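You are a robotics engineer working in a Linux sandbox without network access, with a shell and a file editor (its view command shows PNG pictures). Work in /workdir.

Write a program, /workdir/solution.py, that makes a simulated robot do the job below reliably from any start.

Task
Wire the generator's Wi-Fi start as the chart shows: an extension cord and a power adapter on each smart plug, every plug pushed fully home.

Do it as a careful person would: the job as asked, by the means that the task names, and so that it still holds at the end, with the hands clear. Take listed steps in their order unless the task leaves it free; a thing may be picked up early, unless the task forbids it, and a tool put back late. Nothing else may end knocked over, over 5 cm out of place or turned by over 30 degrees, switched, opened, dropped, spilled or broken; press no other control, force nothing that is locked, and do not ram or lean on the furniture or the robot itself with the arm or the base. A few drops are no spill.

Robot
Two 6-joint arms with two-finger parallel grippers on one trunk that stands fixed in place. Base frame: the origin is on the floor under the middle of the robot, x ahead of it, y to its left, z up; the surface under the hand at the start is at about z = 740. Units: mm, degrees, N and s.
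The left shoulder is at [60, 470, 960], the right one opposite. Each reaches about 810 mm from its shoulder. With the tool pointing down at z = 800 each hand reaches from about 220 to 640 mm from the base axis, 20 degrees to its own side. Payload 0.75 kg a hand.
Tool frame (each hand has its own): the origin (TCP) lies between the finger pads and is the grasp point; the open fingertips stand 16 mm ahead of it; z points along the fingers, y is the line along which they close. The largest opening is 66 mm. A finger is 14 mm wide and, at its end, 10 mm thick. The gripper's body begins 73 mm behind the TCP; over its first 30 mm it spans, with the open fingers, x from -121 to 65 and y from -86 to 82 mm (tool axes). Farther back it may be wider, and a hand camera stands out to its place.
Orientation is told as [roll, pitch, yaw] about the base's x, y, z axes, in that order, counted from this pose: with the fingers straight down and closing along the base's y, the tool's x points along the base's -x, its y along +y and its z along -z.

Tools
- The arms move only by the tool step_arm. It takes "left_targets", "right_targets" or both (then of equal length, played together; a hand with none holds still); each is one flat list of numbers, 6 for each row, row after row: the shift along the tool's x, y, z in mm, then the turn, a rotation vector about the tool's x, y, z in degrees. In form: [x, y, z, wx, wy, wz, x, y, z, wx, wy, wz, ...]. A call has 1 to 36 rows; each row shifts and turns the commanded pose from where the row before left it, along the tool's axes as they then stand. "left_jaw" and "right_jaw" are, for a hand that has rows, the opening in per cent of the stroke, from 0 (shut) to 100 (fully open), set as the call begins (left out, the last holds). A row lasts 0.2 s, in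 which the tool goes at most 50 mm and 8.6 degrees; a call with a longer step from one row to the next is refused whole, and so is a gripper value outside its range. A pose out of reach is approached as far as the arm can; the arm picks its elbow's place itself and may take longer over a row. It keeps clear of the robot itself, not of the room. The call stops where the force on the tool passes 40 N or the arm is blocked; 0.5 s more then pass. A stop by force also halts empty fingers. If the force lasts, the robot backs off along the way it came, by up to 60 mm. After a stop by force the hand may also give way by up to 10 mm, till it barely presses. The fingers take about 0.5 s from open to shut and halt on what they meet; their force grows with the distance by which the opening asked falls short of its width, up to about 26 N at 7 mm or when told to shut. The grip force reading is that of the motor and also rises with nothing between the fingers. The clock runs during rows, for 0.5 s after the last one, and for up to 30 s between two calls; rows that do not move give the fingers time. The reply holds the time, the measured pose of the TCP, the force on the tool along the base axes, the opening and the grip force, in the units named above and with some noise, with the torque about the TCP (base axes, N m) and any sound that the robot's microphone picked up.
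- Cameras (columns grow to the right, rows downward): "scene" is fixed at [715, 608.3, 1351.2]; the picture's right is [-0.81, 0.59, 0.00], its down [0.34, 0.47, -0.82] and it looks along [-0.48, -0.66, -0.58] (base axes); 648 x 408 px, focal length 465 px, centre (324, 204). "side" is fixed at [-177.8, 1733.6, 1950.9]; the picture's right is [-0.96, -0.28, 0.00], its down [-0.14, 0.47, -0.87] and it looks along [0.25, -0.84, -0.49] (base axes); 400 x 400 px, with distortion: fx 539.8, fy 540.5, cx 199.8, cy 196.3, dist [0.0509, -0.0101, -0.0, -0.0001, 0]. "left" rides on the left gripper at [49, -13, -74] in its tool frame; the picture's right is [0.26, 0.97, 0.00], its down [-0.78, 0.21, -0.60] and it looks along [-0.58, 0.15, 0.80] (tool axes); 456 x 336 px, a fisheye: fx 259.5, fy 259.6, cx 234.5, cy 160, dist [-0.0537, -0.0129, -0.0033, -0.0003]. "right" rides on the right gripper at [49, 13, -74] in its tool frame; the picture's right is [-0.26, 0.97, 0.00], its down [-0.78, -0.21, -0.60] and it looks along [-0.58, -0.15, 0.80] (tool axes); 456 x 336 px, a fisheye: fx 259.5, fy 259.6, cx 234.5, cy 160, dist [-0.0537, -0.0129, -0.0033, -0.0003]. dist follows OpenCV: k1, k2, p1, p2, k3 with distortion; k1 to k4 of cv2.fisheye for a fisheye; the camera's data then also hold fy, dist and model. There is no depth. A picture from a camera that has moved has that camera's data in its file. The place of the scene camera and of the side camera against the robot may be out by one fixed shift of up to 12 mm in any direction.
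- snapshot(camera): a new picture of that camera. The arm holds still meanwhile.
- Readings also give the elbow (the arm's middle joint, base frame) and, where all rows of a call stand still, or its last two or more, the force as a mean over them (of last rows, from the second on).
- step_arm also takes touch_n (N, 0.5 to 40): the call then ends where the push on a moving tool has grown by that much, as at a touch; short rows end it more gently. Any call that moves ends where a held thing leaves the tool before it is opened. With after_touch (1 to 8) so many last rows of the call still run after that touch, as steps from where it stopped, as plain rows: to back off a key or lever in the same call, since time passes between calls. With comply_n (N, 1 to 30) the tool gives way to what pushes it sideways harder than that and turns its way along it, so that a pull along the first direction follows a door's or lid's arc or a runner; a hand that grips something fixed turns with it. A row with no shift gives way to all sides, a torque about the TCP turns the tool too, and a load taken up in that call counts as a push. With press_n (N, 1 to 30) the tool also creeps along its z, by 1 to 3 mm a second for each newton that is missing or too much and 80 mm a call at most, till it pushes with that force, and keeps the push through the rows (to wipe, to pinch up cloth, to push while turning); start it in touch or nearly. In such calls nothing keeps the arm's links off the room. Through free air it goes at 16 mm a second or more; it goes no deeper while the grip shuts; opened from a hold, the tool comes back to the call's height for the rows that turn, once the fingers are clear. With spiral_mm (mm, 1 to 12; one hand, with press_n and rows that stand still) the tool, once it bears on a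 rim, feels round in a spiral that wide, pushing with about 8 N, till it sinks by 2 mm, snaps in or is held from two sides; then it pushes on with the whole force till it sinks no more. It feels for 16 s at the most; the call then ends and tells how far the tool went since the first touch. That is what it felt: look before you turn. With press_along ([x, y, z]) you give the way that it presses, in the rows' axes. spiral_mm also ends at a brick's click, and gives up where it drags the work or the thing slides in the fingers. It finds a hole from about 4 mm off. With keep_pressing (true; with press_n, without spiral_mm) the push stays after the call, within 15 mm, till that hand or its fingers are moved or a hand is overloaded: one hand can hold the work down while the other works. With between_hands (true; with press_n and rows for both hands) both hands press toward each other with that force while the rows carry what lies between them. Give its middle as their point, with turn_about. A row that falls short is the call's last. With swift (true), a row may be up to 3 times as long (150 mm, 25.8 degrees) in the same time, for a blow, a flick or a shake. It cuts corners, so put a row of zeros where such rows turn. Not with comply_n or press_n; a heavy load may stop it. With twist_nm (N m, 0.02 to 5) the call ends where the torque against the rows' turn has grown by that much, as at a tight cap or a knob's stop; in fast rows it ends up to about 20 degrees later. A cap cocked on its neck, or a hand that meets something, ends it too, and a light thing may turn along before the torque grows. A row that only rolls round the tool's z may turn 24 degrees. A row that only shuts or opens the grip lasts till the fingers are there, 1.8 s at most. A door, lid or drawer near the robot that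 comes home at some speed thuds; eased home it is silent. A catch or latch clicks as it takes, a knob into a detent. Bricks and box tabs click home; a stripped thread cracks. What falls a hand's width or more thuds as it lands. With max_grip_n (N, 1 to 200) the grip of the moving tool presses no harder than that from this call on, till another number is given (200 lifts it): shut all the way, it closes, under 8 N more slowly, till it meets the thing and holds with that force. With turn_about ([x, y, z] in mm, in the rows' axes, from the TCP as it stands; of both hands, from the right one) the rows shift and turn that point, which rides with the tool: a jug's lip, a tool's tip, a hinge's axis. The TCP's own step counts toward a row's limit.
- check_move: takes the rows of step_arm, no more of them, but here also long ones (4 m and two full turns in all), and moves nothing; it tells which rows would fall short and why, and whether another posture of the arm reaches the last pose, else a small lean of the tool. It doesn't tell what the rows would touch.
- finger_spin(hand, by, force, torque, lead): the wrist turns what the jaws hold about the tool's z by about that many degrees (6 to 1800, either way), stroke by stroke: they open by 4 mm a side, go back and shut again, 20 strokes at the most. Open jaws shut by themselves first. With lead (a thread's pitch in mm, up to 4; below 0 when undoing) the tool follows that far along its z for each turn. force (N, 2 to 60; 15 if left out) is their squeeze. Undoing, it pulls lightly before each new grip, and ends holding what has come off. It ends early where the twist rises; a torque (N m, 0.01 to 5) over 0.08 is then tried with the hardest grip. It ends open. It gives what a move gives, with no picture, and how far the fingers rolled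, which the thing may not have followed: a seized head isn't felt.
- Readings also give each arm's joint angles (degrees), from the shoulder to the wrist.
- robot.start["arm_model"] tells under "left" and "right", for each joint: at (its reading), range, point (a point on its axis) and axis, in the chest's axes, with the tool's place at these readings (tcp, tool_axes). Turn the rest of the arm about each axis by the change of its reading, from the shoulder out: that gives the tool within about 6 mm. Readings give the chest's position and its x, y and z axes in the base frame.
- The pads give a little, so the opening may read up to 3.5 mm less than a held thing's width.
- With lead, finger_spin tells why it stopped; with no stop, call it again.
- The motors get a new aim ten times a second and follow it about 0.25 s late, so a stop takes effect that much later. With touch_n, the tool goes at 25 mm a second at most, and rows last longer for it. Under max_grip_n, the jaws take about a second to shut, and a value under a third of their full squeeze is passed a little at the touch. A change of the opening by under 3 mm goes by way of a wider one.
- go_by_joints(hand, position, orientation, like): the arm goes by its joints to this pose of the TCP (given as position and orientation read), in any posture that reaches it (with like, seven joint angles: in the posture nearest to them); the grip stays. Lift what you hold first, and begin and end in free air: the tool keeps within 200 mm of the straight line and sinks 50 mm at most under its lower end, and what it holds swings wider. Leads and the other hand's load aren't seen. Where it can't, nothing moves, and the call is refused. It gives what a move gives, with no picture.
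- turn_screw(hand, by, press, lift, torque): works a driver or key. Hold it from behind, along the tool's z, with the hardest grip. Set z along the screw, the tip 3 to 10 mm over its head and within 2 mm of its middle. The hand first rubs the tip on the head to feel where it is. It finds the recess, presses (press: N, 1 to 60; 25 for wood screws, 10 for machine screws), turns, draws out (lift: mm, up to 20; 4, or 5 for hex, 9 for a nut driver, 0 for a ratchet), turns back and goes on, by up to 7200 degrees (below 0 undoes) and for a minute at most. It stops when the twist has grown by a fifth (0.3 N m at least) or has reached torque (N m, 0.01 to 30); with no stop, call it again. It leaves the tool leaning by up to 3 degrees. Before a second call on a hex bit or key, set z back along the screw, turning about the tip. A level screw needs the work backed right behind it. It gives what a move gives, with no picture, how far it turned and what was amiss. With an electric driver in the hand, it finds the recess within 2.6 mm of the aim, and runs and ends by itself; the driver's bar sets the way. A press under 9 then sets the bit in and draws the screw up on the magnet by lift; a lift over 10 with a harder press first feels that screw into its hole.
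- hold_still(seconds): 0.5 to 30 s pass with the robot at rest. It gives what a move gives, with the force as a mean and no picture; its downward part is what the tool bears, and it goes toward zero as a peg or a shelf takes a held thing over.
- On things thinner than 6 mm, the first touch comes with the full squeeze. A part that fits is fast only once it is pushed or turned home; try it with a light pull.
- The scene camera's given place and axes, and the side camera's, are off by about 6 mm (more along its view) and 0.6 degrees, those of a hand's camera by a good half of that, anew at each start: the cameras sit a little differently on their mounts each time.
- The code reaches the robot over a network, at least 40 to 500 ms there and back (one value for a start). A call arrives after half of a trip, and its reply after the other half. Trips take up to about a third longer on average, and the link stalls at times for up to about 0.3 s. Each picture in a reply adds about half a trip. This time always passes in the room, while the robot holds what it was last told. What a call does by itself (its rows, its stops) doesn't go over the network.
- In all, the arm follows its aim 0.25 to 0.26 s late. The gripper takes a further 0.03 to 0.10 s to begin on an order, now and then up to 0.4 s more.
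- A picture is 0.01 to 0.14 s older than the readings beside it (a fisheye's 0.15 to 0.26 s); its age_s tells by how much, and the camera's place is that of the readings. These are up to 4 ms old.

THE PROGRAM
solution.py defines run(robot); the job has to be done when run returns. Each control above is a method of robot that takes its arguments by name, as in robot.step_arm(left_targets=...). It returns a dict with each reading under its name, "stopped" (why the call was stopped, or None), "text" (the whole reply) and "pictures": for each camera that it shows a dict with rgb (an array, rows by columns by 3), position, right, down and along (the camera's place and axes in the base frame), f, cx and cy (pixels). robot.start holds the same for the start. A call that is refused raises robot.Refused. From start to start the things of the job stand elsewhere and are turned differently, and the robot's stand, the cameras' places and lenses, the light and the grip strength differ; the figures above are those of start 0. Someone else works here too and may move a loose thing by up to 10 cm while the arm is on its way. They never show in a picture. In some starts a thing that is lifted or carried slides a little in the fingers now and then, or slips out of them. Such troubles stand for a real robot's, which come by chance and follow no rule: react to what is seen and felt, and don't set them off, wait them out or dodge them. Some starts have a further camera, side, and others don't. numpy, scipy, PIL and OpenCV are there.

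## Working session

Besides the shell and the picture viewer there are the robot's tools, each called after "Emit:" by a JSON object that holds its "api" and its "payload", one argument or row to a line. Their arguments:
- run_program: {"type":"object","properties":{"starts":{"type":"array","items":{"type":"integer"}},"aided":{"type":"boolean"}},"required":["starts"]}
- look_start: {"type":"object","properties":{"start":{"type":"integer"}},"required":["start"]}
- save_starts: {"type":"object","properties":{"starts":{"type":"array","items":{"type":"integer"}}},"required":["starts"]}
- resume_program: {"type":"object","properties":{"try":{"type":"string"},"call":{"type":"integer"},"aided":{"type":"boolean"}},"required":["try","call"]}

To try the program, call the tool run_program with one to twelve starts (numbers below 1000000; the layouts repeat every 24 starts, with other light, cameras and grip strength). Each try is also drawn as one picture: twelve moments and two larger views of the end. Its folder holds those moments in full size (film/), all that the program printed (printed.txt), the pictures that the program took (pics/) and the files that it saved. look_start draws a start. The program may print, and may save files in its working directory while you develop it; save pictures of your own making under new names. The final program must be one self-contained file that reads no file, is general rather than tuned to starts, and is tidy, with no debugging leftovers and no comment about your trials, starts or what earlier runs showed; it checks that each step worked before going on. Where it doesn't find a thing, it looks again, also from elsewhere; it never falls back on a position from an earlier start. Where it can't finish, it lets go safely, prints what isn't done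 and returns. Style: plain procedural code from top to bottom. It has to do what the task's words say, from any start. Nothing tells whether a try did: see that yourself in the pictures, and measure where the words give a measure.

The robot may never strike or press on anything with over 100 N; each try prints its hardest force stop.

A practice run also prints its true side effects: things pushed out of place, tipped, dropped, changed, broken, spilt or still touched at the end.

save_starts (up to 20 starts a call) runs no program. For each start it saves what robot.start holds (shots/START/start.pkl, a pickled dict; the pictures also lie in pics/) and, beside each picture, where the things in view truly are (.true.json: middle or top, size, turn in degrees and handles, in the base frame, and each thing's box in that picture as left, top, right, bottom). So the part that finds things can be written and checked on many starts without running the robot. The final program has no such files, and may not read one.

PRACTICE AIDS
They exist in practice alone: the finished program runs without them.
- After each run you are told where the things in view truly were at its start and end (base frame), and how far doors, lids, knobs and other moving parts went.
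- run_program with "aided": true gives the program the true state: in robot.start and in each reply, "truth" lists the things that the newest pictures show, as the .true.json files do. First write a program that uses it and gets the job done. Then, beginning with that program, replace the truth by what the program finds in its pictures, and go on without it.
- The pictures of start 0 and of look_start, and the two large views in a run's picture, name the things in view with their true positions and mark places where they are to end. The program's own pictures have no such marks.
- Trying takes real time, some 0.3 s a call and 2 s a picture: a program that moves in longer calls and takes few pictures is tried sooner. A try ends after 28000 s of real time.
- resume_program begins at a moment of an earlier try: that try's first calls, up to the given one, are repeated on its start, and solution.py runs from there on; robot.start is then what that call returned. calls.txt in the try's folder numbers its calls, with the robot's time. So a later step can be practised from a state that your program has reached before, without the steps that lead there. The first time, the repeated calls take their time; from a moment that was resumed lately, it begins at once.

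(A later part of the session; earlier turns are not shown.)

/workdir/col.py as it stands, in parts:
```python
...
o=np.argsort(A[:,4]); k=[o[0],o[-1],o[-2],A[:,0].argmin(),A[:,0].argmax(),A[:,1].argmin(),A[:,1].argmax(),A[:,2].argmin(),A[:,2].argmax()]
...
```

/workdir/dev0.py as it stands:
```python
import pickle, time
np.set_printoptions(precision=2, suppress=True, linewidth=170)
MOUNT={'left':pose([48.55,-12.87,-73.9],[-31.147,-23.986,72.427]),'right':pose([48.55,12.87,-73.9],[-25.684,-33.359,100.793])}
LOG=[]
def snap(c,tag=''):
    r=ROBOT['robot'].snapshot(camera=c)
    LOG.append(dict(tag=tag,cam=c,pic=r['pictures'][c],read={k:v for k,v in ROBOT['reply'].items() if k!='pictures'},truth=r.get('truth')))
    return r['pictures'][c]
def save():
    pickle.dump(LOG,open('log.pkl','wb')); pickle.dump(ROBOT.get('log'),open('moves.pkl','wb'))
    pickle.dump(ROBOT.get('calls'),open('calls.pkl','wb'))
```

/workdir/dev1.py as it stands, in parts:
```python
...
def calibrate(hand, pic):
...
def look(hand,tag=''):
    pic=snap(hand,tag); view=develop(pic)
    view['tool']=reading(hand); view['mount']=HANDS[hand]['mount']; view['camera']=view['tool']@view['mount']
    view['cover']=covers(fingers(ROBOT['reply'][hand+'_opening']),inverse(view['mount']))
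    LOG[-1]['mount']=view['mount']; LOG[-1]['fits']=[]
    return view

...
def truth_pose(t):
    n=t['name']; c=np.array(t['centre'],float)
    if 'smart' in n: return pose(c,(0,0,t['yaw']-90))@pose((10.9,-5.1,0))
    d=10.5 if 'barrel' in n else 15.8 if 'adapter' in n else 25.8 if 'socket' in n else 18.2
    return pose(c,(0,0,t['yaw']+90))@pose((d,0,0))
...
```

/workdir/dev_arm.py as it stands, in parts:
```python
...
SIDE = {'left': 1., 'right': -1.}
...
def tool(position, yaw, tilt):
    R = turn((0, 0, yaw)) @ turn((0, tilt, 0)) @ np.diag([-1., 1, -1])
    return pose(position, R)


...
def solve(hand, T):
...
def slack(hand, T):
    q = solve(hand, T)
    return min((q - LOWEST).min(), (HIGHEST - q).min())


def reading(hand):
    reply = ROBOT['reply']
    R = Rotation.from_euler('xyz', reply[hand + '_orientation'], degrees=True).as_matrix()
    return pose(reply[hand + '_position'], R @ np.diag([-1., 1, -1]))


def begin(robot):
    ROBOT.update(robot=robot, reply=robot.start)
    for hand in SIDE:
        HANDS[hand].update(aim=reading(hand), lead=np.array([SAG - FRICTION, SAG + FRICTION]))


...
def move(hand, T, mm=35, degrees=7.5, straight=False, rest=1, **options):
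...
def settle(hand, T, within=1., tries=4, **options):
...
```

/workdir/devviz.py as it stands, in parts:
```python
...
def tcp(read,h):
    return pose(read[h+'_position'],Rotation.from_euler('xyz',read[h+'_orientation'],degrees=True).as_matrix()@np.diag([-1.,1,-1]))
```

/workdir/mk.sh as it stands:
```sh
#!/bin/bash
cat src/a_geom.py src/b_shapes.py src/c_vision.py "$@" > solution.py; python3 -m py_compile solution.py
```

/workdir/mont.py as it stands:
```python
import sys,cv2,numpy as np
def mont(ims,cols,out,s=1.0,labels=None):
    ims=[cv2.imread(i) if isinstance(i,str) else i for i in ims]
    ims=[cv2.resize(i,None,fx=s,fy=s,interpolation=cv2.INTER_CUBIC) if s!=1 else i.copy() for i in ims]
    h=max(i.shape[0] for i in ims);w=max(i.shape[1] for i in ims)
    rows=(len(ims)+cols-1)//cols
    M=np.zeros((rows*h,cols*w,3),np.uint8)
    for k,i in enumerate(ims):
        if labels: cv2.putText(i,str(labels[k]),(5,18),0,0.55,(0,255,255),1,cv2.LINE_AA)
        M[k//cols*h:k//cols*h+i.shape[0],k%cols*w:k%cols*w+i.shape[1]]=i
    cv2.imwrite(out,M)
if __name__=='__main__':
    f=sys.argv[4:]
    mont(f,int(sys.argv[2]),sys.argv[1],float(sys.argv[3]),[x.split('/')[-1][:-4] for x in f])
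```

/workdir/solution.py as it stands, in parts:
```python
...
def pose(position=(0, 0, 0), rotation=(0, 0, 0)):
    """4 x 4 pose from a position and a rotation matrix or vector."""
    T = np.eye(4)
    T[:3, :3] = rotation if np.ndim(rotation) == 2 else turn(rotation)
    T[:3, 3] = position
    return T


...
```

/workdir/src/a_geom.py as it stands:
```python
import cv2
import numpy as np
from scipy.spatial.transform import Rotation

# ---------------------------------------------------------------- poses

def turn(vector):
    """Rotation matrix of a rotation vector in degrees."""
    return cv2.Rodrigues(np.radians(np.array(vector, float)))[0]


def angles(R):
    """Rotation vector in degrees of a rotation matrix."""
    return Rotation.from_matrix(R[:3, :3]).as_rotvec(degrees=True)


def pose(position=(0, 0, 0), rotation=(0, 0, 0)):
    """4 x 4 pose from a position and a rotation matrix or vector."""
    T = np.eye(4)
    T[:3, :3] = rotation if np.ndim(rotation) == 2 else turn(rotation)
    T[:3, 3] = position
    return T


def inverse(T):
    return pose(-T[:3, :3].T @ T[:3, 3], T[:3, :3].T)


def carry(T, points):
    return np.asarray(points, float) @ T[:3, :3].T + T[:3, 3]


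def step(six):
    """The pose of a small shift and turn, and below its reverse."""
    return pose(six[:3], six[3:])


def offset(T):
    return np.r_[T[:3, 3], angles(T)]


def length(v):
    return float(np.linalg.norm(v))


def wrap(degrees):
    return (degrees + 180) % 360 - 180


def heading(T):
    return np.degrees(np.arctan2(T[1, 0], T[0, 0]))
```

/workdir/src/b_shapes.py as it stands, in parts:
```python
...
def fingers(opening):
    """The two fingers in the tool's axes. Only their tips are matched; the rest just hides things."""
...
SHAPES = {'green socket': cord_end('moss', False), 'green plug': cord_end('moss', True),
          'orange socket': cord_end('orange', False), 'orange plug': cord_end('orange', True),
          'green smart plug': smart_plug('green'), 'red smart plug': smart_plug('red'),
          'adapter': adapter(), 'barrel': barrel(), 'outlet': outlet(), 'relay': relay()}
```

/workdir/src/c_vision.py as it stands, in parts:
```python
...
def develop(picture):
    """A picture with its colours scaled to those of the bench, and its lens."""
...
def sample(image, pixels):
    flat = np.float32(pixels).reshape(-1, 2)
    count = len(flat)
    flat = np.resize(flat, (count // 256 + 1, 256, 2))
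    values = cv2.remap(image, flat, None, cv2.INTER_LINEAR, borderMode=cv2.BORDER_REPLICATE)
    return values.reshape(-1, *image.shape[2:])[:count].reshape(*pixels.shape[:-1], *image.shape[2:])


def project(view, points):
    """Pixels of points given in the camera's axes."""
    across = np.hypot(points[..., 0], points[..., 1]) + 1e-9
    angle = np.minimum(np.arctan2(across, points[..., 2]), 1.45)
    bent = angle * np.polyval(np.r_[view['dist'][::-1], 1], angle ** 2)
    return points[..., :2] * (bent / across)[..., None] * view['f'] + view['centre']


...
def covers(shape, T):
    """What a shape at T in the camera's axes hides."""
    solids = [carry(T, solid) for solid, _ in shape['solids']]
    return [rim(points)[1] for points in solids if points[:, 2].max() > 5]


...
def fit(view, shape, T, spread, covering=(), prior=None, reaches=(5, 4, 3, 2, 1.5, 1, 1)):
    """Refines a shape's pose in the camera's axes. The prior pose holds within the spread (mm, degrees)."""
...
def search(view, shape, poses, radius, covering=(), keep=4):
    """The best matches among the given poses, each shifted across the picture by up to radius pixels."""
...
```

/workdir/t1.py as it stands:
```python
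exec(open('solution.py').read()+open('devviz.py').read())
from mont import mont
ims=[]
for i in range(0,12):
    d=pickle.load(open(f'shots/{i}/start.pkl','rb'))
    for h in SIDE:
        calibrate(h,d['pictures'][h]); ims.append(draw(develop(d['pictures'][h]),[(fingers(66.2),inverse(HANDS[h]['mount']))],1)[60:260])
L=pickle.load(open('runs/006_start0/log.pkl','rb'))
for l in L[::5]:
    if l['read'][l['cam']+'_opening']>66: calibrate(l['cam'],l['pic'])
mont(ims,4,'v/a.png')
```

View /workdir/v/a.png

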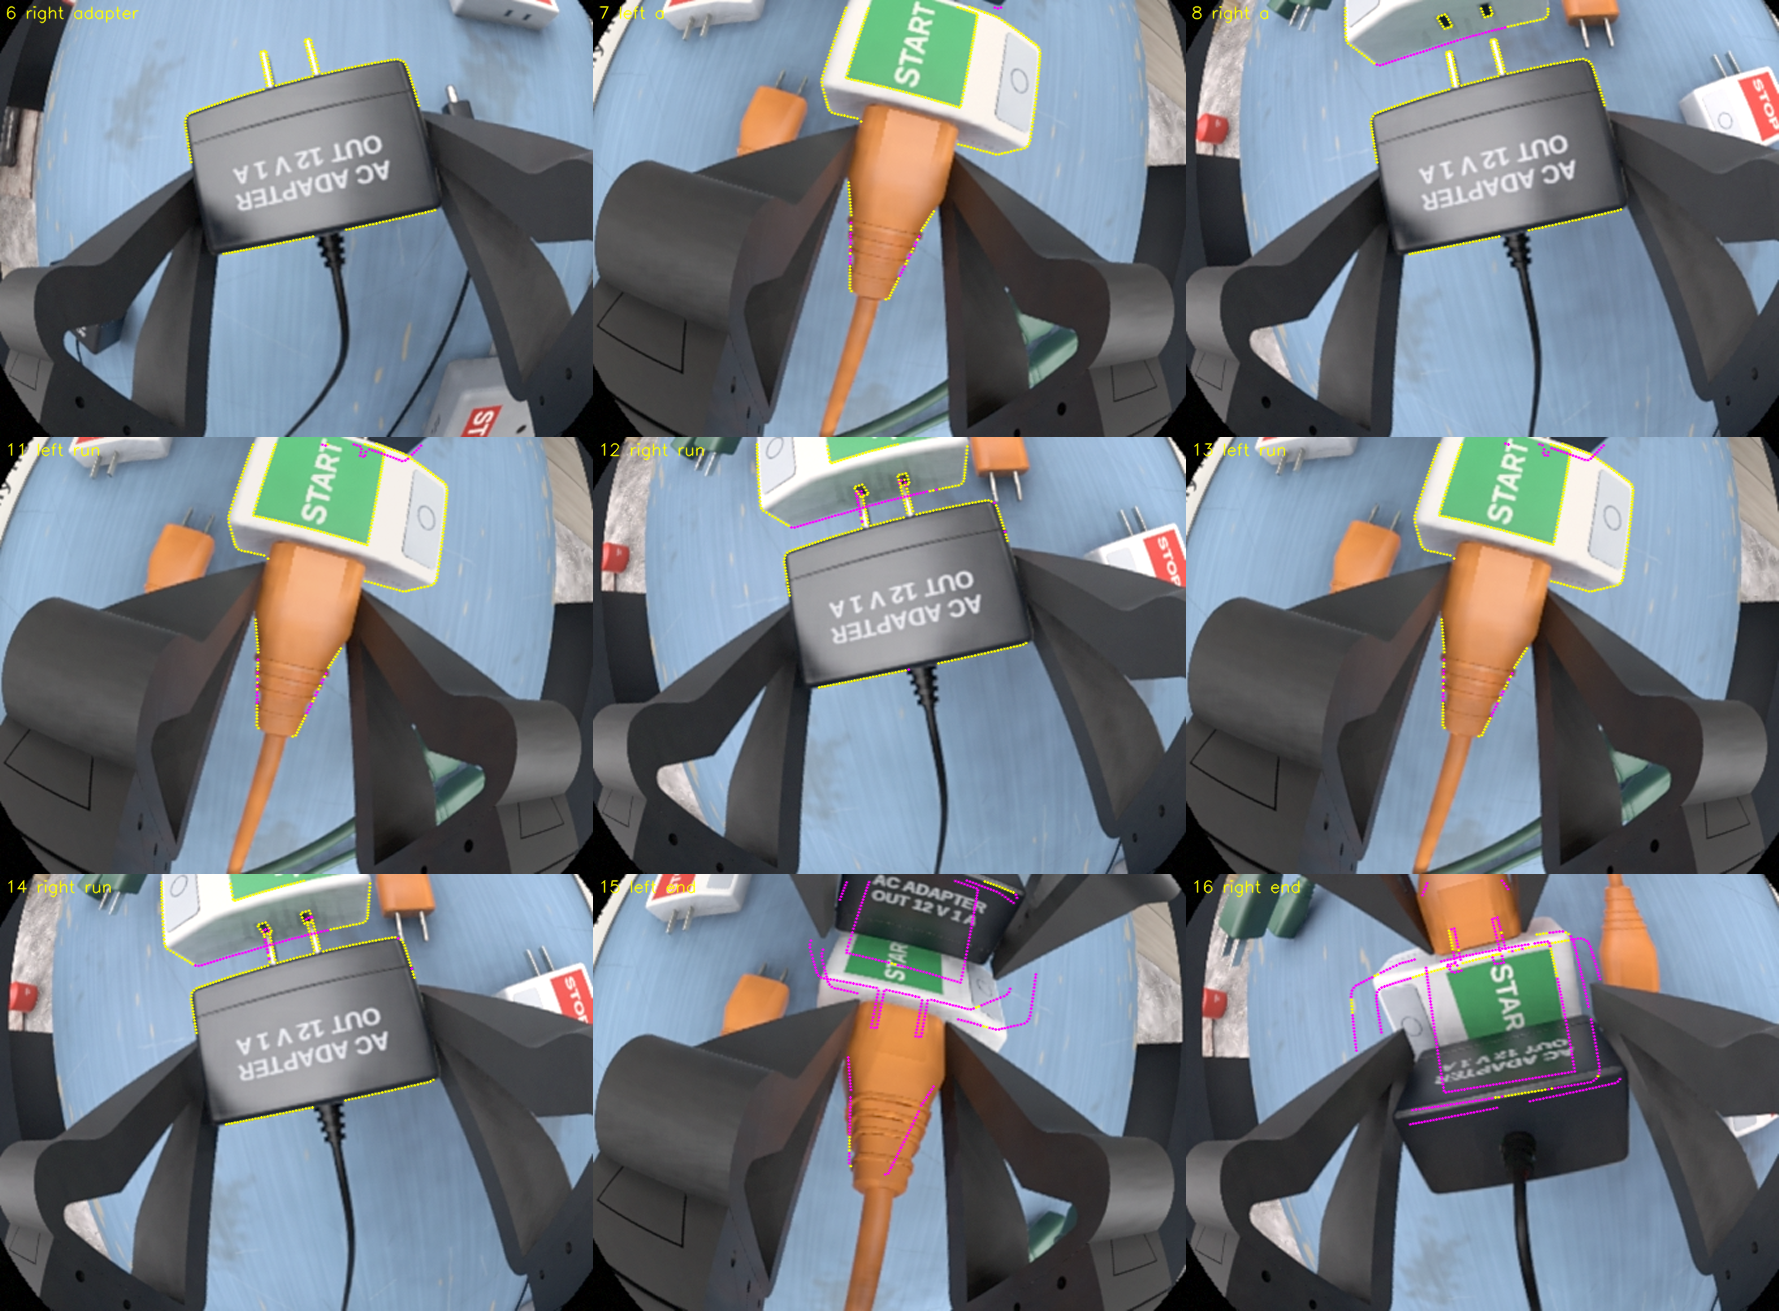

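View /workdir/runs/021_start0/film.png

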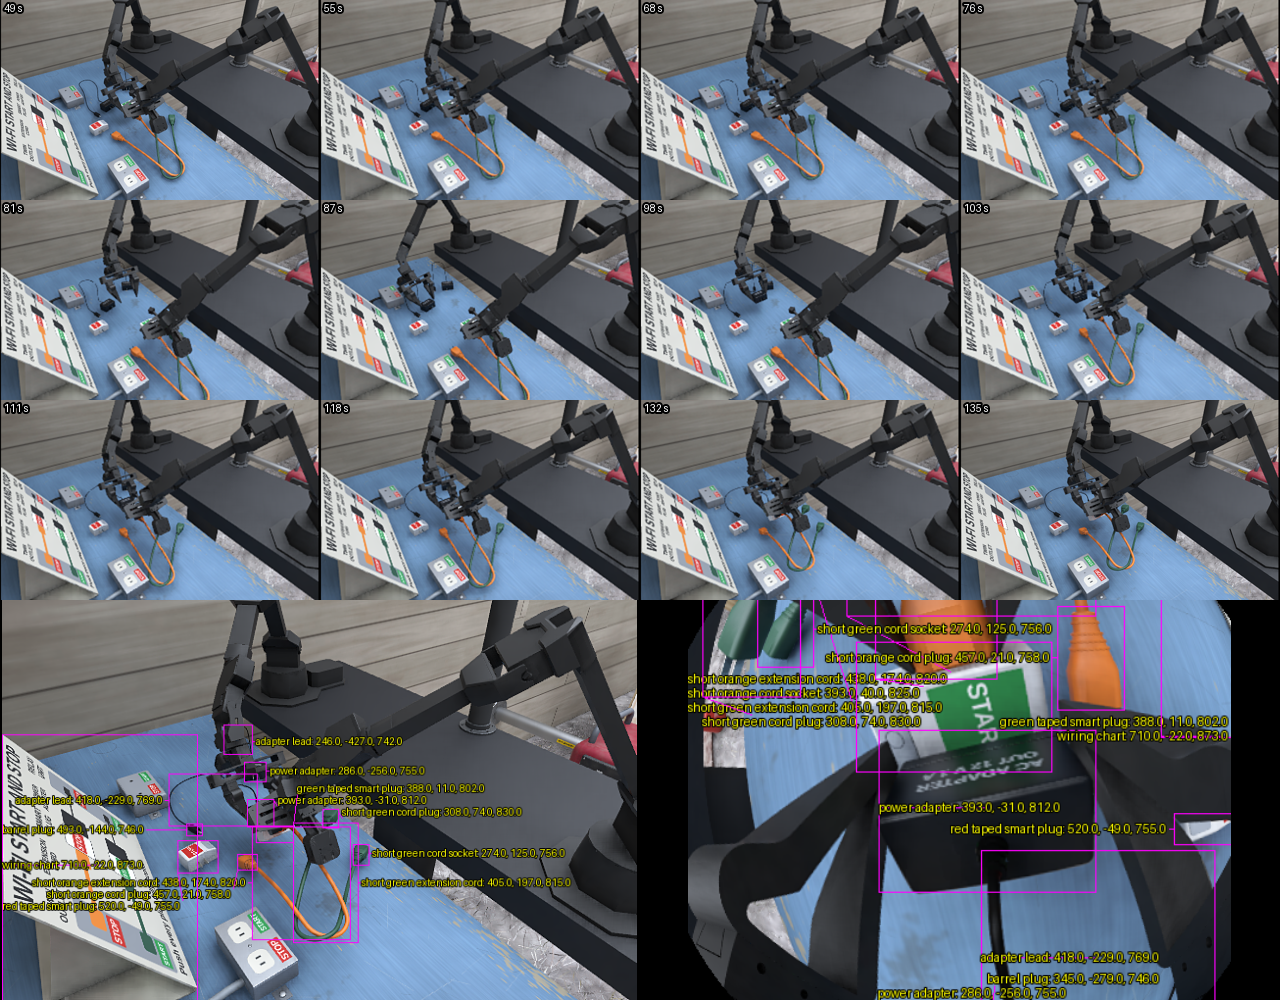

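```bash
cd /workdir && python3 mont.py v/a.png 4 1.0 $(for s in 1 5 10 15 16 20; do ls shots/$s/pics/*left.png shots/$s/pics/*right.png; done)
```

```text
(no output)
```

View /workdir/v/a.png

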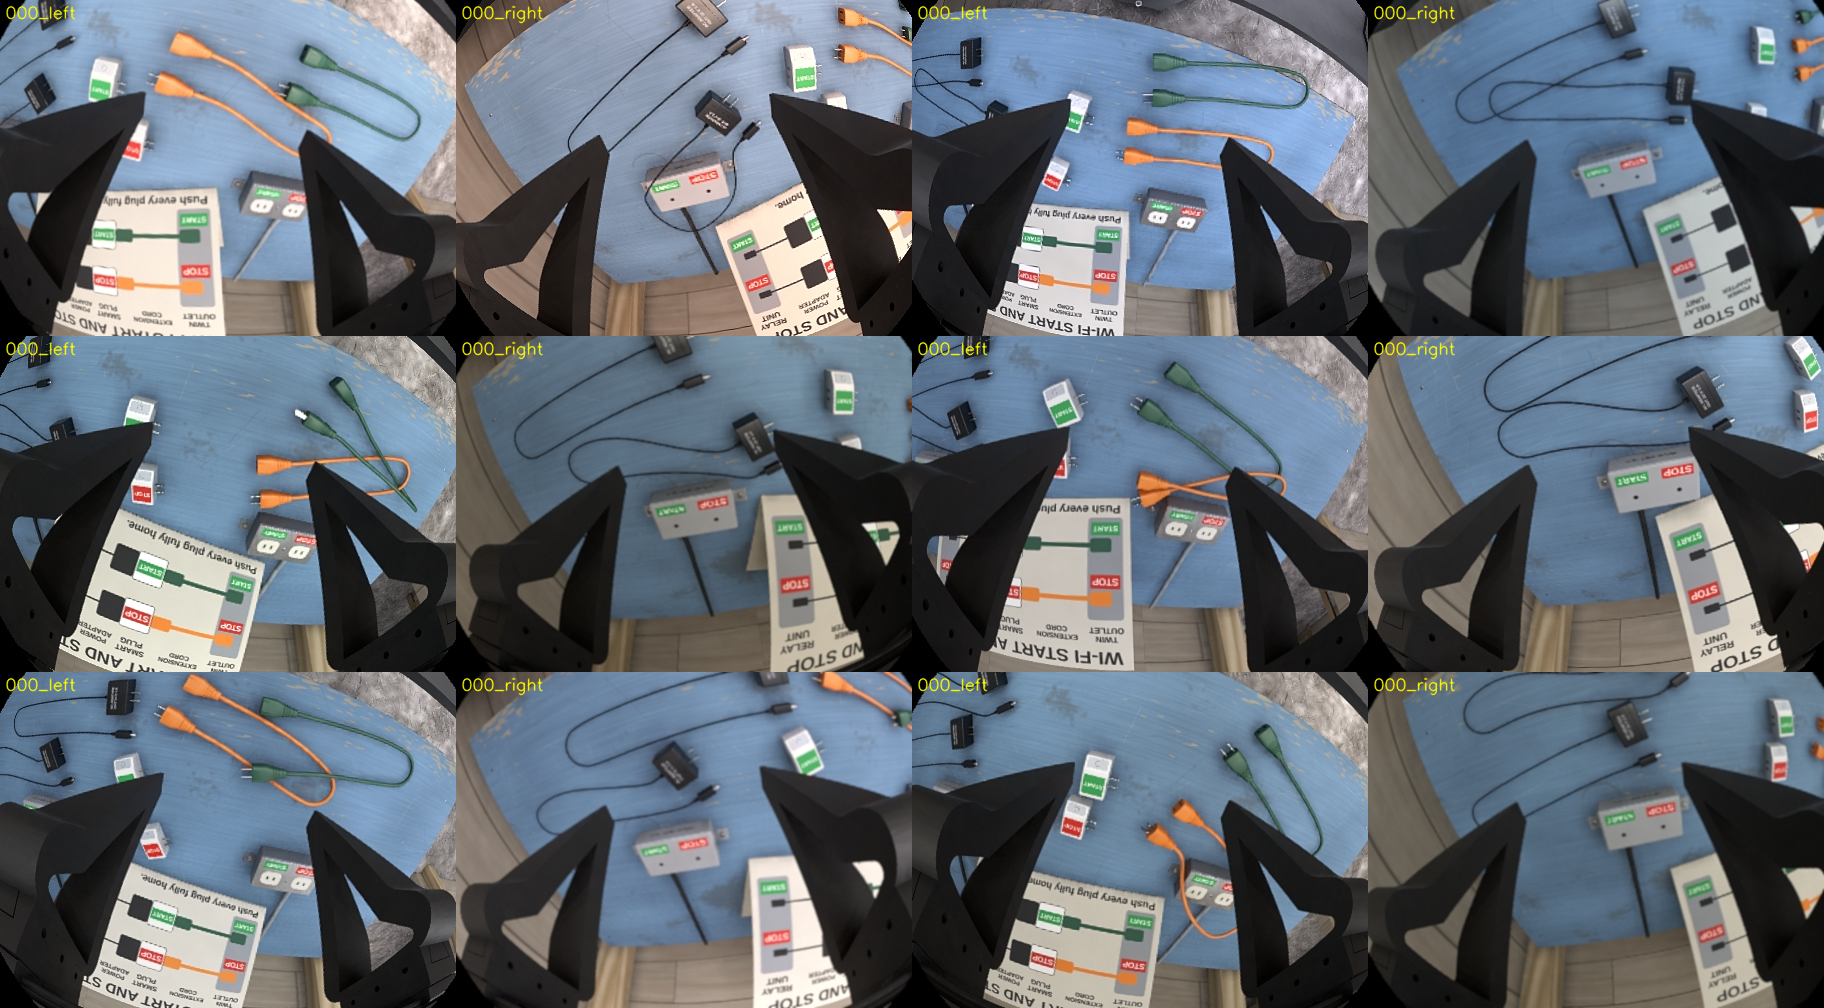

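```bash
cd /workdir && mkdir -p old && mv an?.py ba.py base0.py box0.py col.py e?.py e1[0-5].py fing?.py joint*.p* lib0.py mot0.py parts1.py shapes0.py stat.py t1.py up.py kin.py old/ 2>/dev/null
cat > s1.py <<'E'
import pickle,json,glob,time
exec(''.join(open(f).read() for f in 'src/a_geom.py src/b_shapes.py src/c_vision.py dev_arm.py dev0.py dev1.py devviz.py'.split()))
NAME={'short orange cord socket':'orange socket','short orange cord plug':'orange plug','short green cord socket':'green socket','short green cord plug':'green plug','power adapter':'adapter','barrel plug':'barrel','green taped smart plug':'green smart plug','red taped smart plug':'red smart plug'}
out=[]
for s in range(40):
    st=pickle.load(open(f'shots/{s}/start.pkl','rb'))
    for h in SIDE:
        pic=st['pictures'][h]; v=develop(pic); F=fingers(66.2); T0=inverse(MOUNT[h])
        T=search(v,F,[T0],25)[0]; r=fit(v,F,T,[4,4,4,.3,.3,.3],prior=T0); mount=inverse(r['T'])
        cam=tcp(st,h)@mount; cov=covers(F,r['T'])
        for t in json.load(open(glob.glob(f'shots/{s}/pics/*{h}*.true.json')[0]))['things']:
            if t['name'] not in NAME: continue
            k=NAME[t['name']]; W=truth_pose(t); T0=inverse(cam)@W
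            C=search(v,SHAPES[k],[T0],30,cov,keep=1)
            if not C: continue
            r=fit(v,SHAPES[k],C[0],[30,30,30,4,4,6],cov,prior=T0)
            out.append(dict(s=s,h=h,k=k,W=W,T=r['T'],cam=cam,mount=mount,m=r['match'],sh=r['share'],t=t))
pickle.dump(out,open('fits0.pkl','wb'))
for k in SHAPES:
    R=[o for o in out if o['k']==k and o['sh']>.85]
    if R: print(k,len(R),np.percentile([o['m'] for o in R],[0,5,25,50,95]))
E
time python3 s1.py
```

```text
green socket 29 [0.4  0.56 0.79 0.95 0.99]
green plug 38 [0.22 0.61 0.86 0.89 0.95]
orange socket 57 [0.22 0.45 0.79 0.9  0.99]
orange plug 48 [0.18 0.61 0.79 0.84 0.96]
green smart plug 39 [0.58 0.65 0.71 0.79 0.95]
red smart plug 21 [0.59 0.66 0.78 0.86 0.91]
adapter 59 [0.34 0.81 0.9  0.93 0.99]
barrel 72 [0.87 0.89 0.96 0.98 0.99]
real	0m36.606s
user	0m35.898s
sys	0m0.527s
```

```bash
cd /workdir && cat > s2.py <<'E'
import pickle,json,glob,time
exec(''.join(open(f).read() for f in 'src/a_geom.py src/b_shapes.py src/c_vision.py dev_arm.py dev0.py dev1.py devviz.py'.split()))
out=pickle.load(open('fits0.pkl','rb'))
P={}; last=None
def add(k,v,T,pts):
    px=project(v,carry(T,pts)); P.setdefault(k,[]).append(sample(v['rgb'],px))
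g=lambda xs,ys,z:[(x,y,z) for x in xs for y in ys]
err={}
for o in out:
    if o['m']<.7 or o['sh']<.9: continue
    if last!=(o['s'],o['h']):
        last=(o['s'],o['h']); v=develop(pickle.load(open(f"shots/{o['s']}/start.pkl",'rb'))['pictures'][o['h']])
    k=o['k'];T=o['T']
    if 'smart' in k:
        add(k.split()[0]+' tape',v,T,g((-30,-8),(-15,-5,5),16)); add('white',v,T,g((-30,-18,-8),(15,),16))
    elif k=='adapter': add(k,v,T,g((-30,-18,-6),(-20,0,20),15))
    elif k=='barrel': add(k,v,T,g((-20,-12,-6),(0,),5))
    else: add(k.split()[0],v,T,g((-30,-18,-6),(-6,0,6),9))
    add('bench',v,T,g((25,),(-10,10),-10))
    e=o['cam']@T; err.setdefault((o['s'],o['h']),[]).append(np.r_[e[:3,3]-o['W'][:3,3],wrap(heading(e)-heading(o['W']))])
import matplotlib; matplotlib.use('Agg'); import matplotlib.pyplot as plt
f,ax=plt.subplots(1,2,figsize=(16,8))
C={'green tape':'lime','red tape':'red','white':'y','adapter':'k','barrel':'m','green':'g','orange':'orange','bench':'b'}
for k,p in P.items():
    p=np.vstack(p)+.05; l=np.log(p)
    ax[0].plot(l[:,0]-l[:,1],l[:,1]-l[:,2],'.',c=C[k],ms=2); ax[1].plot(l[:,0]-l[:,2],l.mean(1),'.',c=C[k],ms=2)
ax[0].grid();ax[1].grid();plt.tight_layout();plt.savefig('v/a.png',dpi=80)
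E=np.array([np.median(e,0) for e in err.values()]); print(E.mean(0),E.std(0),np.abs(E).max(0))
E
python3 s2.py
```

```text
Traceback (most recent call last):
  File "/workdir/s2.py", line 21, in <module>
    import matplotlib; matplotlib.use('Agg'); import matplotlib.pyplot as plt
    ^^^^^^^^^^^^^^^^^
ModuleNotFoundError: No module named 'matplotlib'
```

View /workdir/v/a.png

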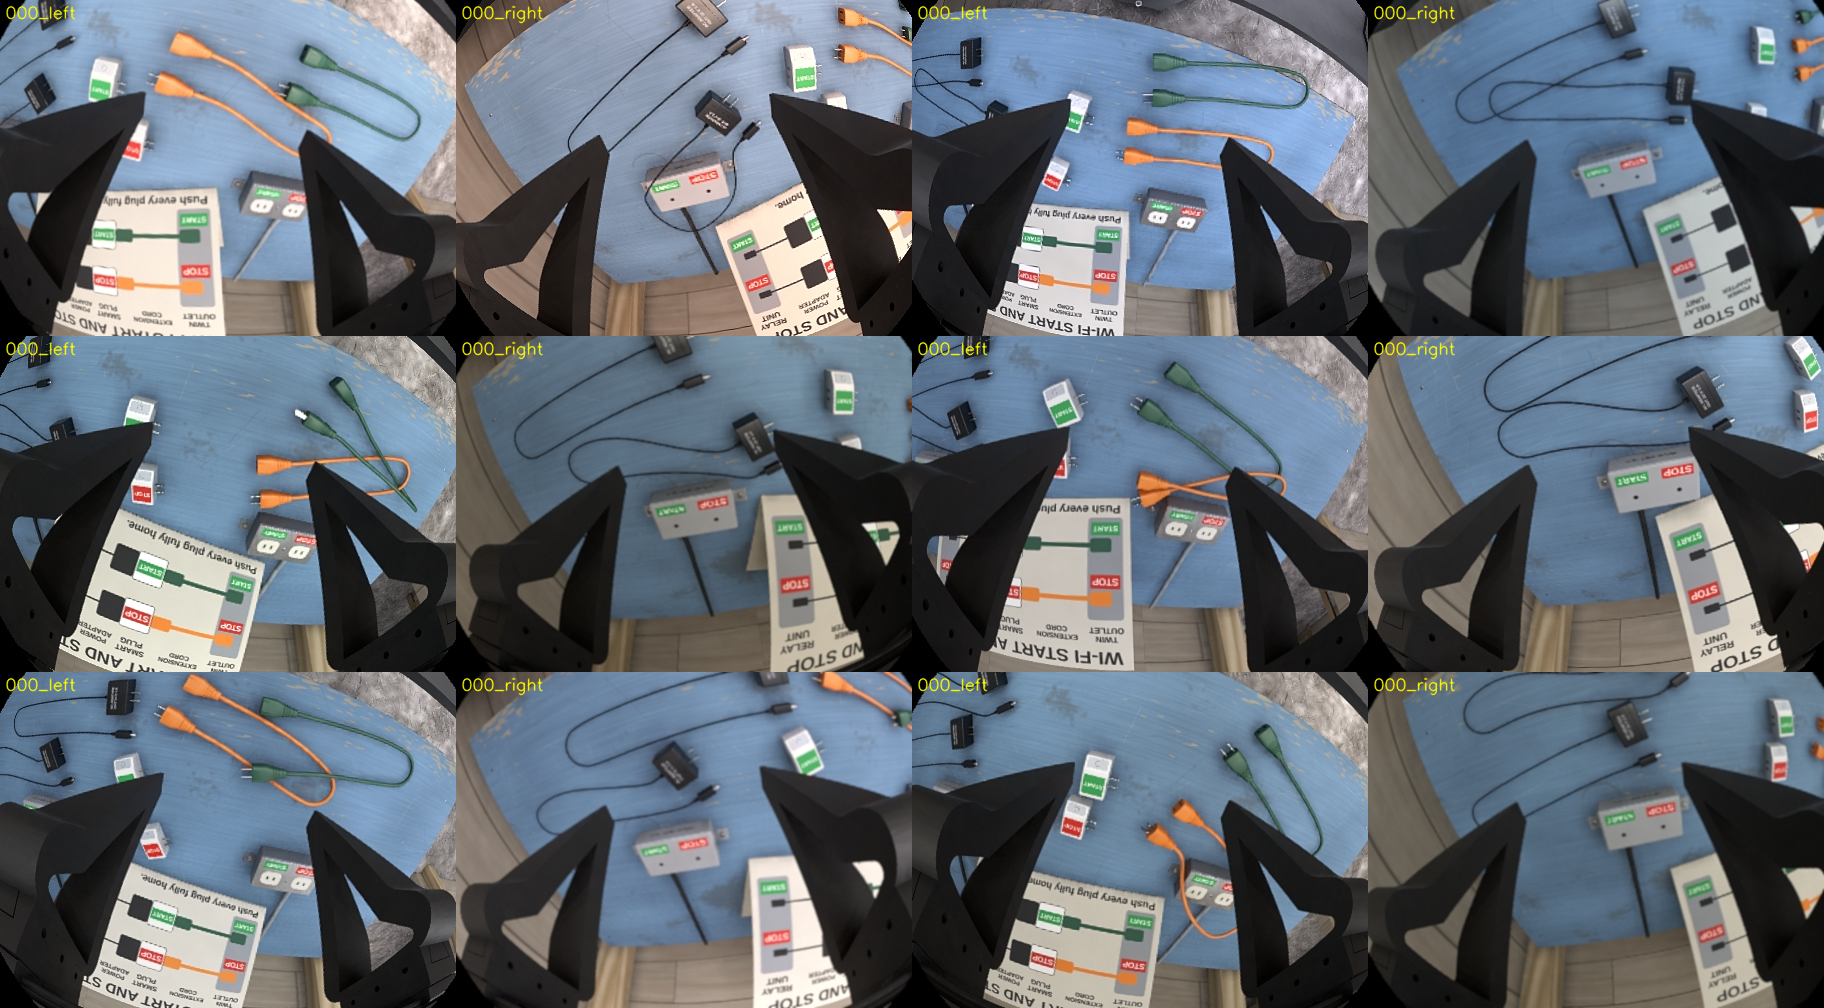

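```bash
cd /workdir && python3 - <<'E'
s=open('s2.py').read()
s=s[:s.index('import matplotlib')]+'''
C={'green tape':(0,255,0),'red tape':(0,0,255),'white':(0,200,200),'adapter':(0,0,0),'barrel':(255,0,255),'green':(0,110,0),'orange':(0,140,255),'bench':(255,0,0)}
im=np.full((600,1200,3),255,np.uint8)
for t in np.arange(-2,2.1,.5):
    for o in (0,600):
        cv2.line(im,(int(o+300+t*140),0),(int(o+300+t*140),600),(200,200,200) if t else (90,90,90))
    cv2.line(im,(0,int(300-t*140)),(1200,int(300-t*140)),(200,200,200) if t else (90,90,90))
for k,p in P.items():
    p=np.vstack(p)+.05; l=np.log(p)
    for a in l:
        cv2.circle(im,(int(300+140*(a[0]-a[1])),int(300-140*(a[1]-a[2]))),1,C[k],-1)
        cv2.circle(im,(int(900+140*(a[0]-a[2])),int(300-140*a.mean())),1,C[k],-1)
cv2.imwrite('v/a.png',im)
E=np.array([np.median(e,0) for e in err.values()]); print(E.mean(0),E.std(0),np.abs(E).max(0))
'''
open('s2.py','w').write(s)
E
python3 s2.py
```

```text
[ 1.57 -1.2  -2.46  0.  ] [10.63 10.25  5.31  1.87] [26.59 31.02 15.04  4.09]
```

View /workdir/v/a.png

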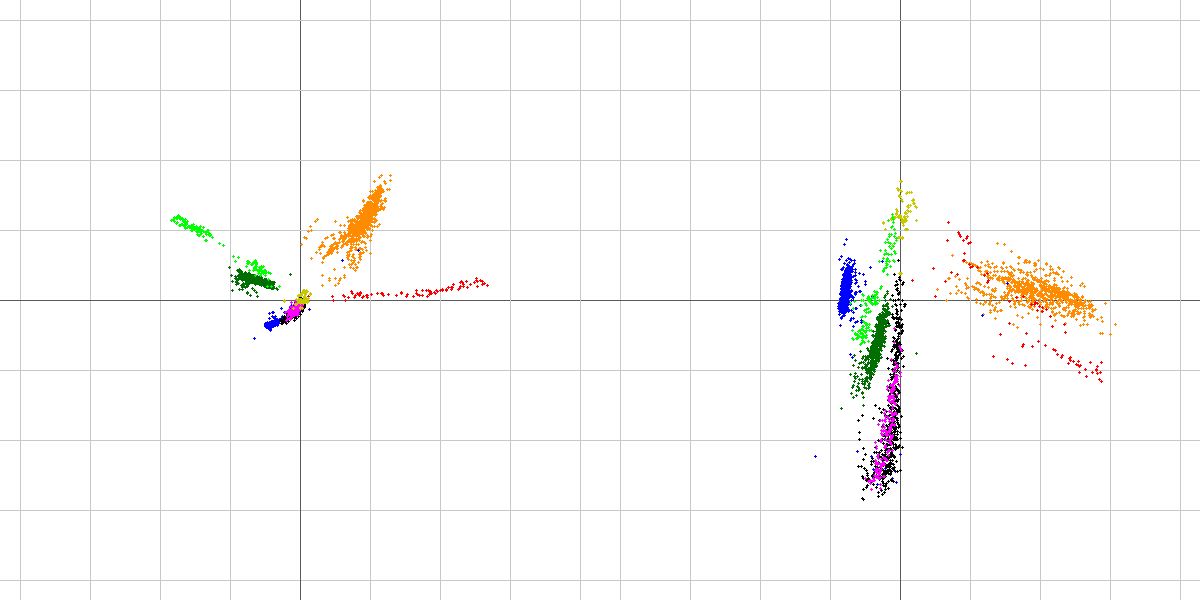

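```bash
cd /workdir && cat > e17.py <<'E'
def run(robot):
    begin(robot); t0=time.time()
    for h in SIDE: calibrate(h,robot.start['pictures'][h])
    for h,s in SIDE.items():
        for x,y,z,d,t in ((330,250,920,-90,35),(430,200,900,-50,35),(420,60,900,-60,35),(380,-40,880,-100,35),(480,20,850,-45,30),(400,150,840,-120,35),(420,250,880,170,-20),(400,120,900,200,0),(330,330,930,-90,35)):
            if h=='right' and y>100: y+=90
            T=tool((x,y*s,z),d*s+180,t)
            if slack(h,T)<2: print('skip',h,x,y,solve(h,T)); continue
            move(h,T,rest=2); look(h,'survey')
    if abs(robot.start['left_position'][0]-346.7)<.3:
        settle('left',tool((400,20,1050),90,35),3,2)
        for R,p in ((tool((0,0,0),-90,90)@pose(rotation=(0,0,90)),(400,20,890)),(tool((0,0,0),-90,90)@pose(rotation=(0,0,-90)),(400,20,890)),(tool((0,0,0),-90,80),(400,20,920)),(tool((0,0,0),-90,80)@pose(rotation=(0,0,45)),(400,20,920))):
            T=pose(p)@R
            if slack('right',T)<2: print('skip',solve('right',T)); continue
            move('right',T,rest=2); look('left','hand'); LOG[-1]['other']=reading('right')
    save(); print('real',time.time()-t0)
E
./mk.sh dev_arm.py dev0.py dev1.py e17.py; python3 - <<'E'
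exec(open('/workdir/solution.py').read())
for h,s in SIDE.items():
    for x,y,z,d,t in ((330,250,920,-90,35),(430,200,900,-50,35),(420,60,900,-60,35),(380,-40,880,-100,35),(480,20,850,-45,30),(400,150,840,-120,35),(420,250,880,170,-20),(400,120,900,200,0),(330,330,930,-90,35)):
        if h=='right' and y>100: y+=90
        print(h,solve(h,tool((x,y*s,z),d*s+180,t)))
for R,p in ((tool((0,0,0),-90,90)@pose(rotation=(0,0,90)),(400,20,890)),(tool((0,0,0),-90,90)@pose(rotation=(0,0,-90)),(400,20,890)),(tool((0,0,0),-90,80),(400,20,920))): print(solve('right',pose(p)@R))
print(solve('left',tool((400,20,1050),90,35)))
E
```

```text
left [-21.3   -2.19  38.64 -44.96  49.13 -82.29]
left [ -31.58    9.61   27.73  -29.43   21.65 -137.07]
left [ -45.75   23.13    6.54  -17.92   27.32 -152.22]
left [ -49.43   40.77  -20.44  -34.62   51.23 -111.73]
left [-47.36  41.05 -16.72   2.02  35.7  176.32]
left [-29.04  32.57   3.51 -40.66  61.66 -66.65]
left [-35.42  10.9   24.86  14.16  36.89 -35.47]
left [-45.83  29.95 -12.5   -0.    72.55 -65.83]
left [ -5.35  -6.67  41.44 -41.64  59.26 -72.08]
right [ 3.24 -5.52 42.52 42.06 58.74 68.87]
right [ 17.27   3.74  35.96  43.91  26.56 111.5 ]
right [ 45.75  23.13   6.54  17.92  27.32 152.22]
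right [ 49.43  40.77 -20.44  34.62  51.23 111.73]
right [  47.36   41.05  -16.72   -2.02   35.7  -176.32]
right [18.2  27.24 13.41 38.82 63.6  56.01]
right [21.98  4.05 34.53 -7.69 32.06 17.8 ]
right [37.41 19.09  5.31 -0.   65.61 57.41]
right [-13.48  -5.52  40.17  36.64  69.16  58.87]
[ 40.46  46.38   4.74 123.58  65.96 121.53]
[ 40.46  46.38   4.74 123.58  65.96 -58.47]
[ 40.76  37.67   5.71 112.92  54.09  42.82]
[ -44.6    24.16  -25.06  -26.33   67.05 -129.36]
```

Emit:
{"api": "run_program", "payload": {
  "starts": [0,3,10,15]
}}

```text
start 0: the program ran to its end; ended at 70 s after 42 calls; force stops 0; side effects: none; picture: runs/022_start0/film.png
truly, at the start (base frame, mm): short orange extension cord middle [344.0, 224.0, 749.0]; short orange cord socket middle [392.0, 80.0, 750.0], turned -149.0 degrees; short orange cord plug middle [452.0, 105.0, 751.0], turned -149.0 degrees; short green extension cord middle [305.0, 222.0, 748.0]; short green cord socket middle [265.0, 74.0, 750.0], turned 175.0 degrees; short green cord plug middle [314.0, 63.0, 753.0], turned 172.0 degrees; adapter lead middle [453.0, -323.0, 743.0]; power adapter middle [432.0, -165.0, 755.0], turned 17.0 degrees; barrel plug middle [493.0, -144.0, 746.0], turned 17.0 degrees; adapter lead middle [246.0, -427.0, 742.0]; power adapter middle [286.0, -256.0, 755.0], turned -24.0 degrees; barrel plug middle [345.0, -279.0, 746.0], turned -24.0 degrees; green taped smart plug middle [419.0, -11.0, 755.0], turned 168.0 degrees; red taped smart plug middle [520.0, -49.0, 755.0], turned -172.0 degrees; wiring chart middle [710.0, -22.0, 873.0], turned -95.0 degrees
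truly, at the end (base frame, mm): short orange extension cord middle [344.0, 224.0, 749.0]; short orange cord socket middle [392.0, 80.0, 750.0], turned -149.0 degrees; short orange cord plug middle [452.0, 105.0, 751.0], turned -149.0 degrees; short green extension cord middle [305.0, 222.0, 748.0]; short green cord socket middle [265.0, 74.0, 750.0], turned 175.0 degrees; short green cord plug middle [314.0, 63.0, 753.0], turned 172.0 degrees; adapter lead middle [453.0, -323.0, 743.0]; power adapter middle [432.0, -165.0, 755.0], turned 17.0 degrees; barrel plug middle [493.0, -144.0, 746.0], turned 17.0 degrees; adapter lead middle [246.0, -427.0, 742.0]; power adapter middle [286.0, -256.0, 755.0], turned -24.0 degrees; barrel plug middle [345.0, -279.0, 746.0], turned -24.0 degrees; green taped smart plug middle [419.0, -11.0, 755.0], turned 168.0 degrees; red taped smart plug middle [520.0, -49.0, 755.0], turned -172.0 degrees; wiring chart middle [710.0, -22.0, 873.0], turned -95.0 degrees
mount left [ 0.47  0.61  1.42 -0.14  0.01 -0.1 ] 0.9720356263188002
mount right [-3.11  1.86  5.18 -0.02  0.15  0.06] 0.989338641083628
skip left 480 20 [-47.36  41.05 -16.72   2.02  35.7  176.32]
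skip right 480 20 [  47.36   41.05  -16.72   -2.02   35.7  -176.32]
real 53.58637571334839

start 3: the program ran to its end; ended at 49 s after 32 calls; force stops 0; side effects: none; picture: runs/022_start3/film.png
truly, at the start (base frame, mm): short orange extension cord middle [503.0, 201.0, 744.0]; short orange cord socket middle [441.0, 64.0, 750.0], turned 163.0 degrees; short orange cord plug middle [496.0, 39.0, 750.0], turned 163.0 degrees; short green extension cord middle [376.0, 342.0, 745.0]; short green cord socket middle [337.0, 194.0, 750.0], turned 176.0 degrees; short green cord plug middle [396.0, 183.0, 750.0], turned 176.0 degrees; adapter lead middle [472.0, -279.0, 743.0]; power adapter middle [460.0, -97.0, 755.0], turned -28.0 degrees; barrel plug middle [517.0, -126.0, 746.0], turned -28.0 degrees; adapter lead middle [408.0, -450.0, 743.0]; power adapter middle [369.0, -279.0, 755.0], turned 2.0 degrees; barrel plug middle [433.0, -274.0, 746.0], turned 2.0 degrees; green taped smart plug middle [375.0, -9.0, 755.0], turned 176.0 degrees; red taped smart plug middle [577.0, 0.0, 755.0], turned -159.0 degrees
truly, at the end (base frame, mm): short orange extension cord middle [503.0, 201.0, 744.0]; short orange cord socket middle [441.0, 64.0, 750.0], turned 163.0 degrees; short orange cord plug middle [496.0, 39.0, 750.0], turned 163.0 degrees; short green extension cord middle [376.0, 342.0, 745.0]; short green cord socket middle [337.0, 194.0, 750.0], turned 176.0 degrees; short green cord plug middle [396.0, 183.0, 750.0], turned 176.0 degrees; adapter lead middle [472.0, -279.0, 743.0]; power adapter middle [460.0, -97.0, 755.0], turned -28.0 degrees; barrel plug middle [517.0, -126.0, 746.0], turned -28.0 degrees; adapter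 lead middle [408.0, -450.0, 743.0]; power adapter middle [369.0, -279.0, 755.0], turned 2.0 degrees; barrel plug middle [433.0, -274.0, 746.0], turned 2.0 degrees; green taped smart plug middle [375.0, -9.0, 755.0], turned 176.0 degrees
mount left [-0.11  1.02  5.57 -0.01  0.08 -0.22] 0.9514790350433614
mount right [ 4.22 -1.46 -2.37  0.11 -0.01 -0.06] 0.9894997249031051
skip left 480 20 [-47.36  41.05 -16.72   2.02  35.7  176.32]
skip right 480 20 [  47.36   41.05  -16.72   -2.02   35.7  -176.32]
real 40.430002212524414

start 10: the program ran to its end; ended at 50 s after 32 calls; force stops 0; side effects: none; picture: runs/022_start10/film.png
truly, at the start (base frame, mm): short orange extension cord middle [434.0, 332.0, 746.0]; short orange cord socket middle [456.0, 178.0, 750.0], turned -161.0 degrees; short orange cord plug middle [517.0, 196.0, 750.0], turned -161.0 degrees; short green extension cord middle [399.0, 365.0, 768.0]; short green cord socket middle [316.0, 238.0, 754.0], turned 63.0 degrees; short green cord plug middle [374.0, 211.0, 756.0], turned 80.0 degrees; adapter lead middle [502.0, -319.0, 743.0]; power adapter middle [488.0, -165.0, 755.0], turned 19.0 degrees; barrel plug middle [548.0, -141.0, 746.0], turned 19.0 degrees; adapter lead middle [396.0, -408.0, 743.0]; power adapter middle [338.0, -242.0, 755.0], turned 9.0 degrees; barrel plug middle [401.0, -230.0, 746.0], turned 9.0 degrees; green taped smart plug middle [437.0, -22.0, 755.0], turned 176.0 degrees; red taped smart plug middle [541.0, -1.0, 755.0], turned -174.0 degrees; wiring chart middle [731.0, 24.0, 873.0], turned -102.0 degrees
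truly, at the end (base frame, mm): short orange extension cord middle [434.0, 332.0, 746.0]; short orange cord socket middle [456.0, 178.0, 750.0], turned -161.0 degrees; short orange cord plug middle [517.0, 196.0, 750.0], turned -161.0 degrees; short green extension cord middle [399.0, 365.0, 768.0]; short green cord socket middle [316.0, 238.0, 754.0], turned 63.0 degrees; short green cord plug middle [374.0, 211.0, 756.0], turned 80.0 degrees; adapter lead middle [502.0, -319.0, 743.0]; power adapter middle [488.0, -165.0, 755.0], turned 19.0 degrees; barrel plug middle [548.0, -141.0, 746.0], turned 19.0 degrees; adapter lead middle [396.0, -408.0, 743.0]; power adapter middle [338.0, -242.0, 755.0], turned 9.0 degrees; barrel plug middle [401.0, -230.0, 746.0], turned 9.0 degrees; green taped smart plug middle [437.0, -22.0, 755.0], turned 176.0 degrees; red taped smart plug middle [541.0, -1.0, 755.0], turned -174.0 degrees
mount left [ 1.02  1.31  0.79  0.06  0.08 -0.08] 0.9558989232538466
mount right [-2.96 -0.26 -4.4   0.08  0.06 -0.28] 0.9814851521290439
skip left 480 20 [-47.36  41.05 -16.72   2.02  35.7  176.32]
skip right 480 20 [  47.36   41.05  -16.72   -2.02   35.7  -176.32]
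real 40.846301794052124

start 15: the program ran to its end; ended at 47 s after 32 calls; force stops 0; side effects: none; picture: runs/022_start15/film.png
truly, at the start (base frame, mm): short orange extension cord middle [506.0, 305.0, 748.0]; short orange cord socket middle [528.0, 158.0, 750.0], turned 0.0 degrees; short orange cord plug middle [557.0, 162.0, 750.0], turned 29.0 degrees; short green extension cord middle [433.0, 281.0, 747.0]; short green cord socket middle [351.0, 150.0, 750.0], turned 160.0 degrees; short green cord plug middle [412.0, 122.0, 751.0], turned 160.0 degrees; adapter lead middle [501.0, -343.0, 743.0]; power adapter middle [473.0, -190.0, 755.0], turned 24.0 degrees; barrel plug middle [530.0, -162.0, 746.0], turned 24.0 degrees; adapter lead middle [394.0, -333.0, 743.0]; power adapter middle [331.0, -169.0, 755.0], turned 10.0 degrees; barrel plug middle [394.0, -155.0, 746.0], turned 10.0 degrees; green taped smart plug middle [419.0, 0.0, 755.0], turned -147.0 degrees; red taped smart plug middle [512.0, 4.0, 755.0], turned -172.0 degrees; wiring chart middle [717.0, -52.0, 873.0], turned -76.0 degrees
truly, at the end (base frame, mm): short orange extension cord middle [506.0, 305.0, 748.0]; short orange cord socket middle [528.0, 158.0, 750.0], turned 0.0 degrees; short orange cord plug middle [557.0, 162.0, 750.0], turned 29.0 degrees; short green extension cord middle [433.0, 281.0, 747.0]; short green cord socket middle [351.0, 150.0, 750.0], turned 160.0 degrees; short green cord plug middle [412.0, 122.0, 751.0], turned 160.0 degrees; adapter lead middle [501.0, -343.0, 743.0]; power adapter middle [473.0, -190.0, 755.0], turned 24.0 degrees; barrel plug middle [530.0, -162.0, 746.0], turned 24.0 degrees; adapter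 lead middle [394.0, -333.0, 743.0]; power adapter middle [331.0, -169.0, 755.0], turned 10.0 degrees; barrel plug middle [394.0, -155.0, 746.0], turned 10.0 degrees; green taped smart plug middle [419.0, 0.0, 755.0], turned -147.0 degrees; red taped smart plug middle [512.0, 4.0, 755.0], turned -172.0 degrees
mount left [-1.8  -1.22  2.97  0.05  0.15  0.26] 0.9702878484759581
mount right [-3.2  -0.09 -0.87  0.01 -0.    0.03] 0.9664996839958014
skip left 480 20 [-47.36  41.05 -16.72   2.02  35.7  176.32]
skip right 480 20 [  47.36   41.05  -16.72   -2.02   35.7  -176.32]
real 40.7137348651886
```

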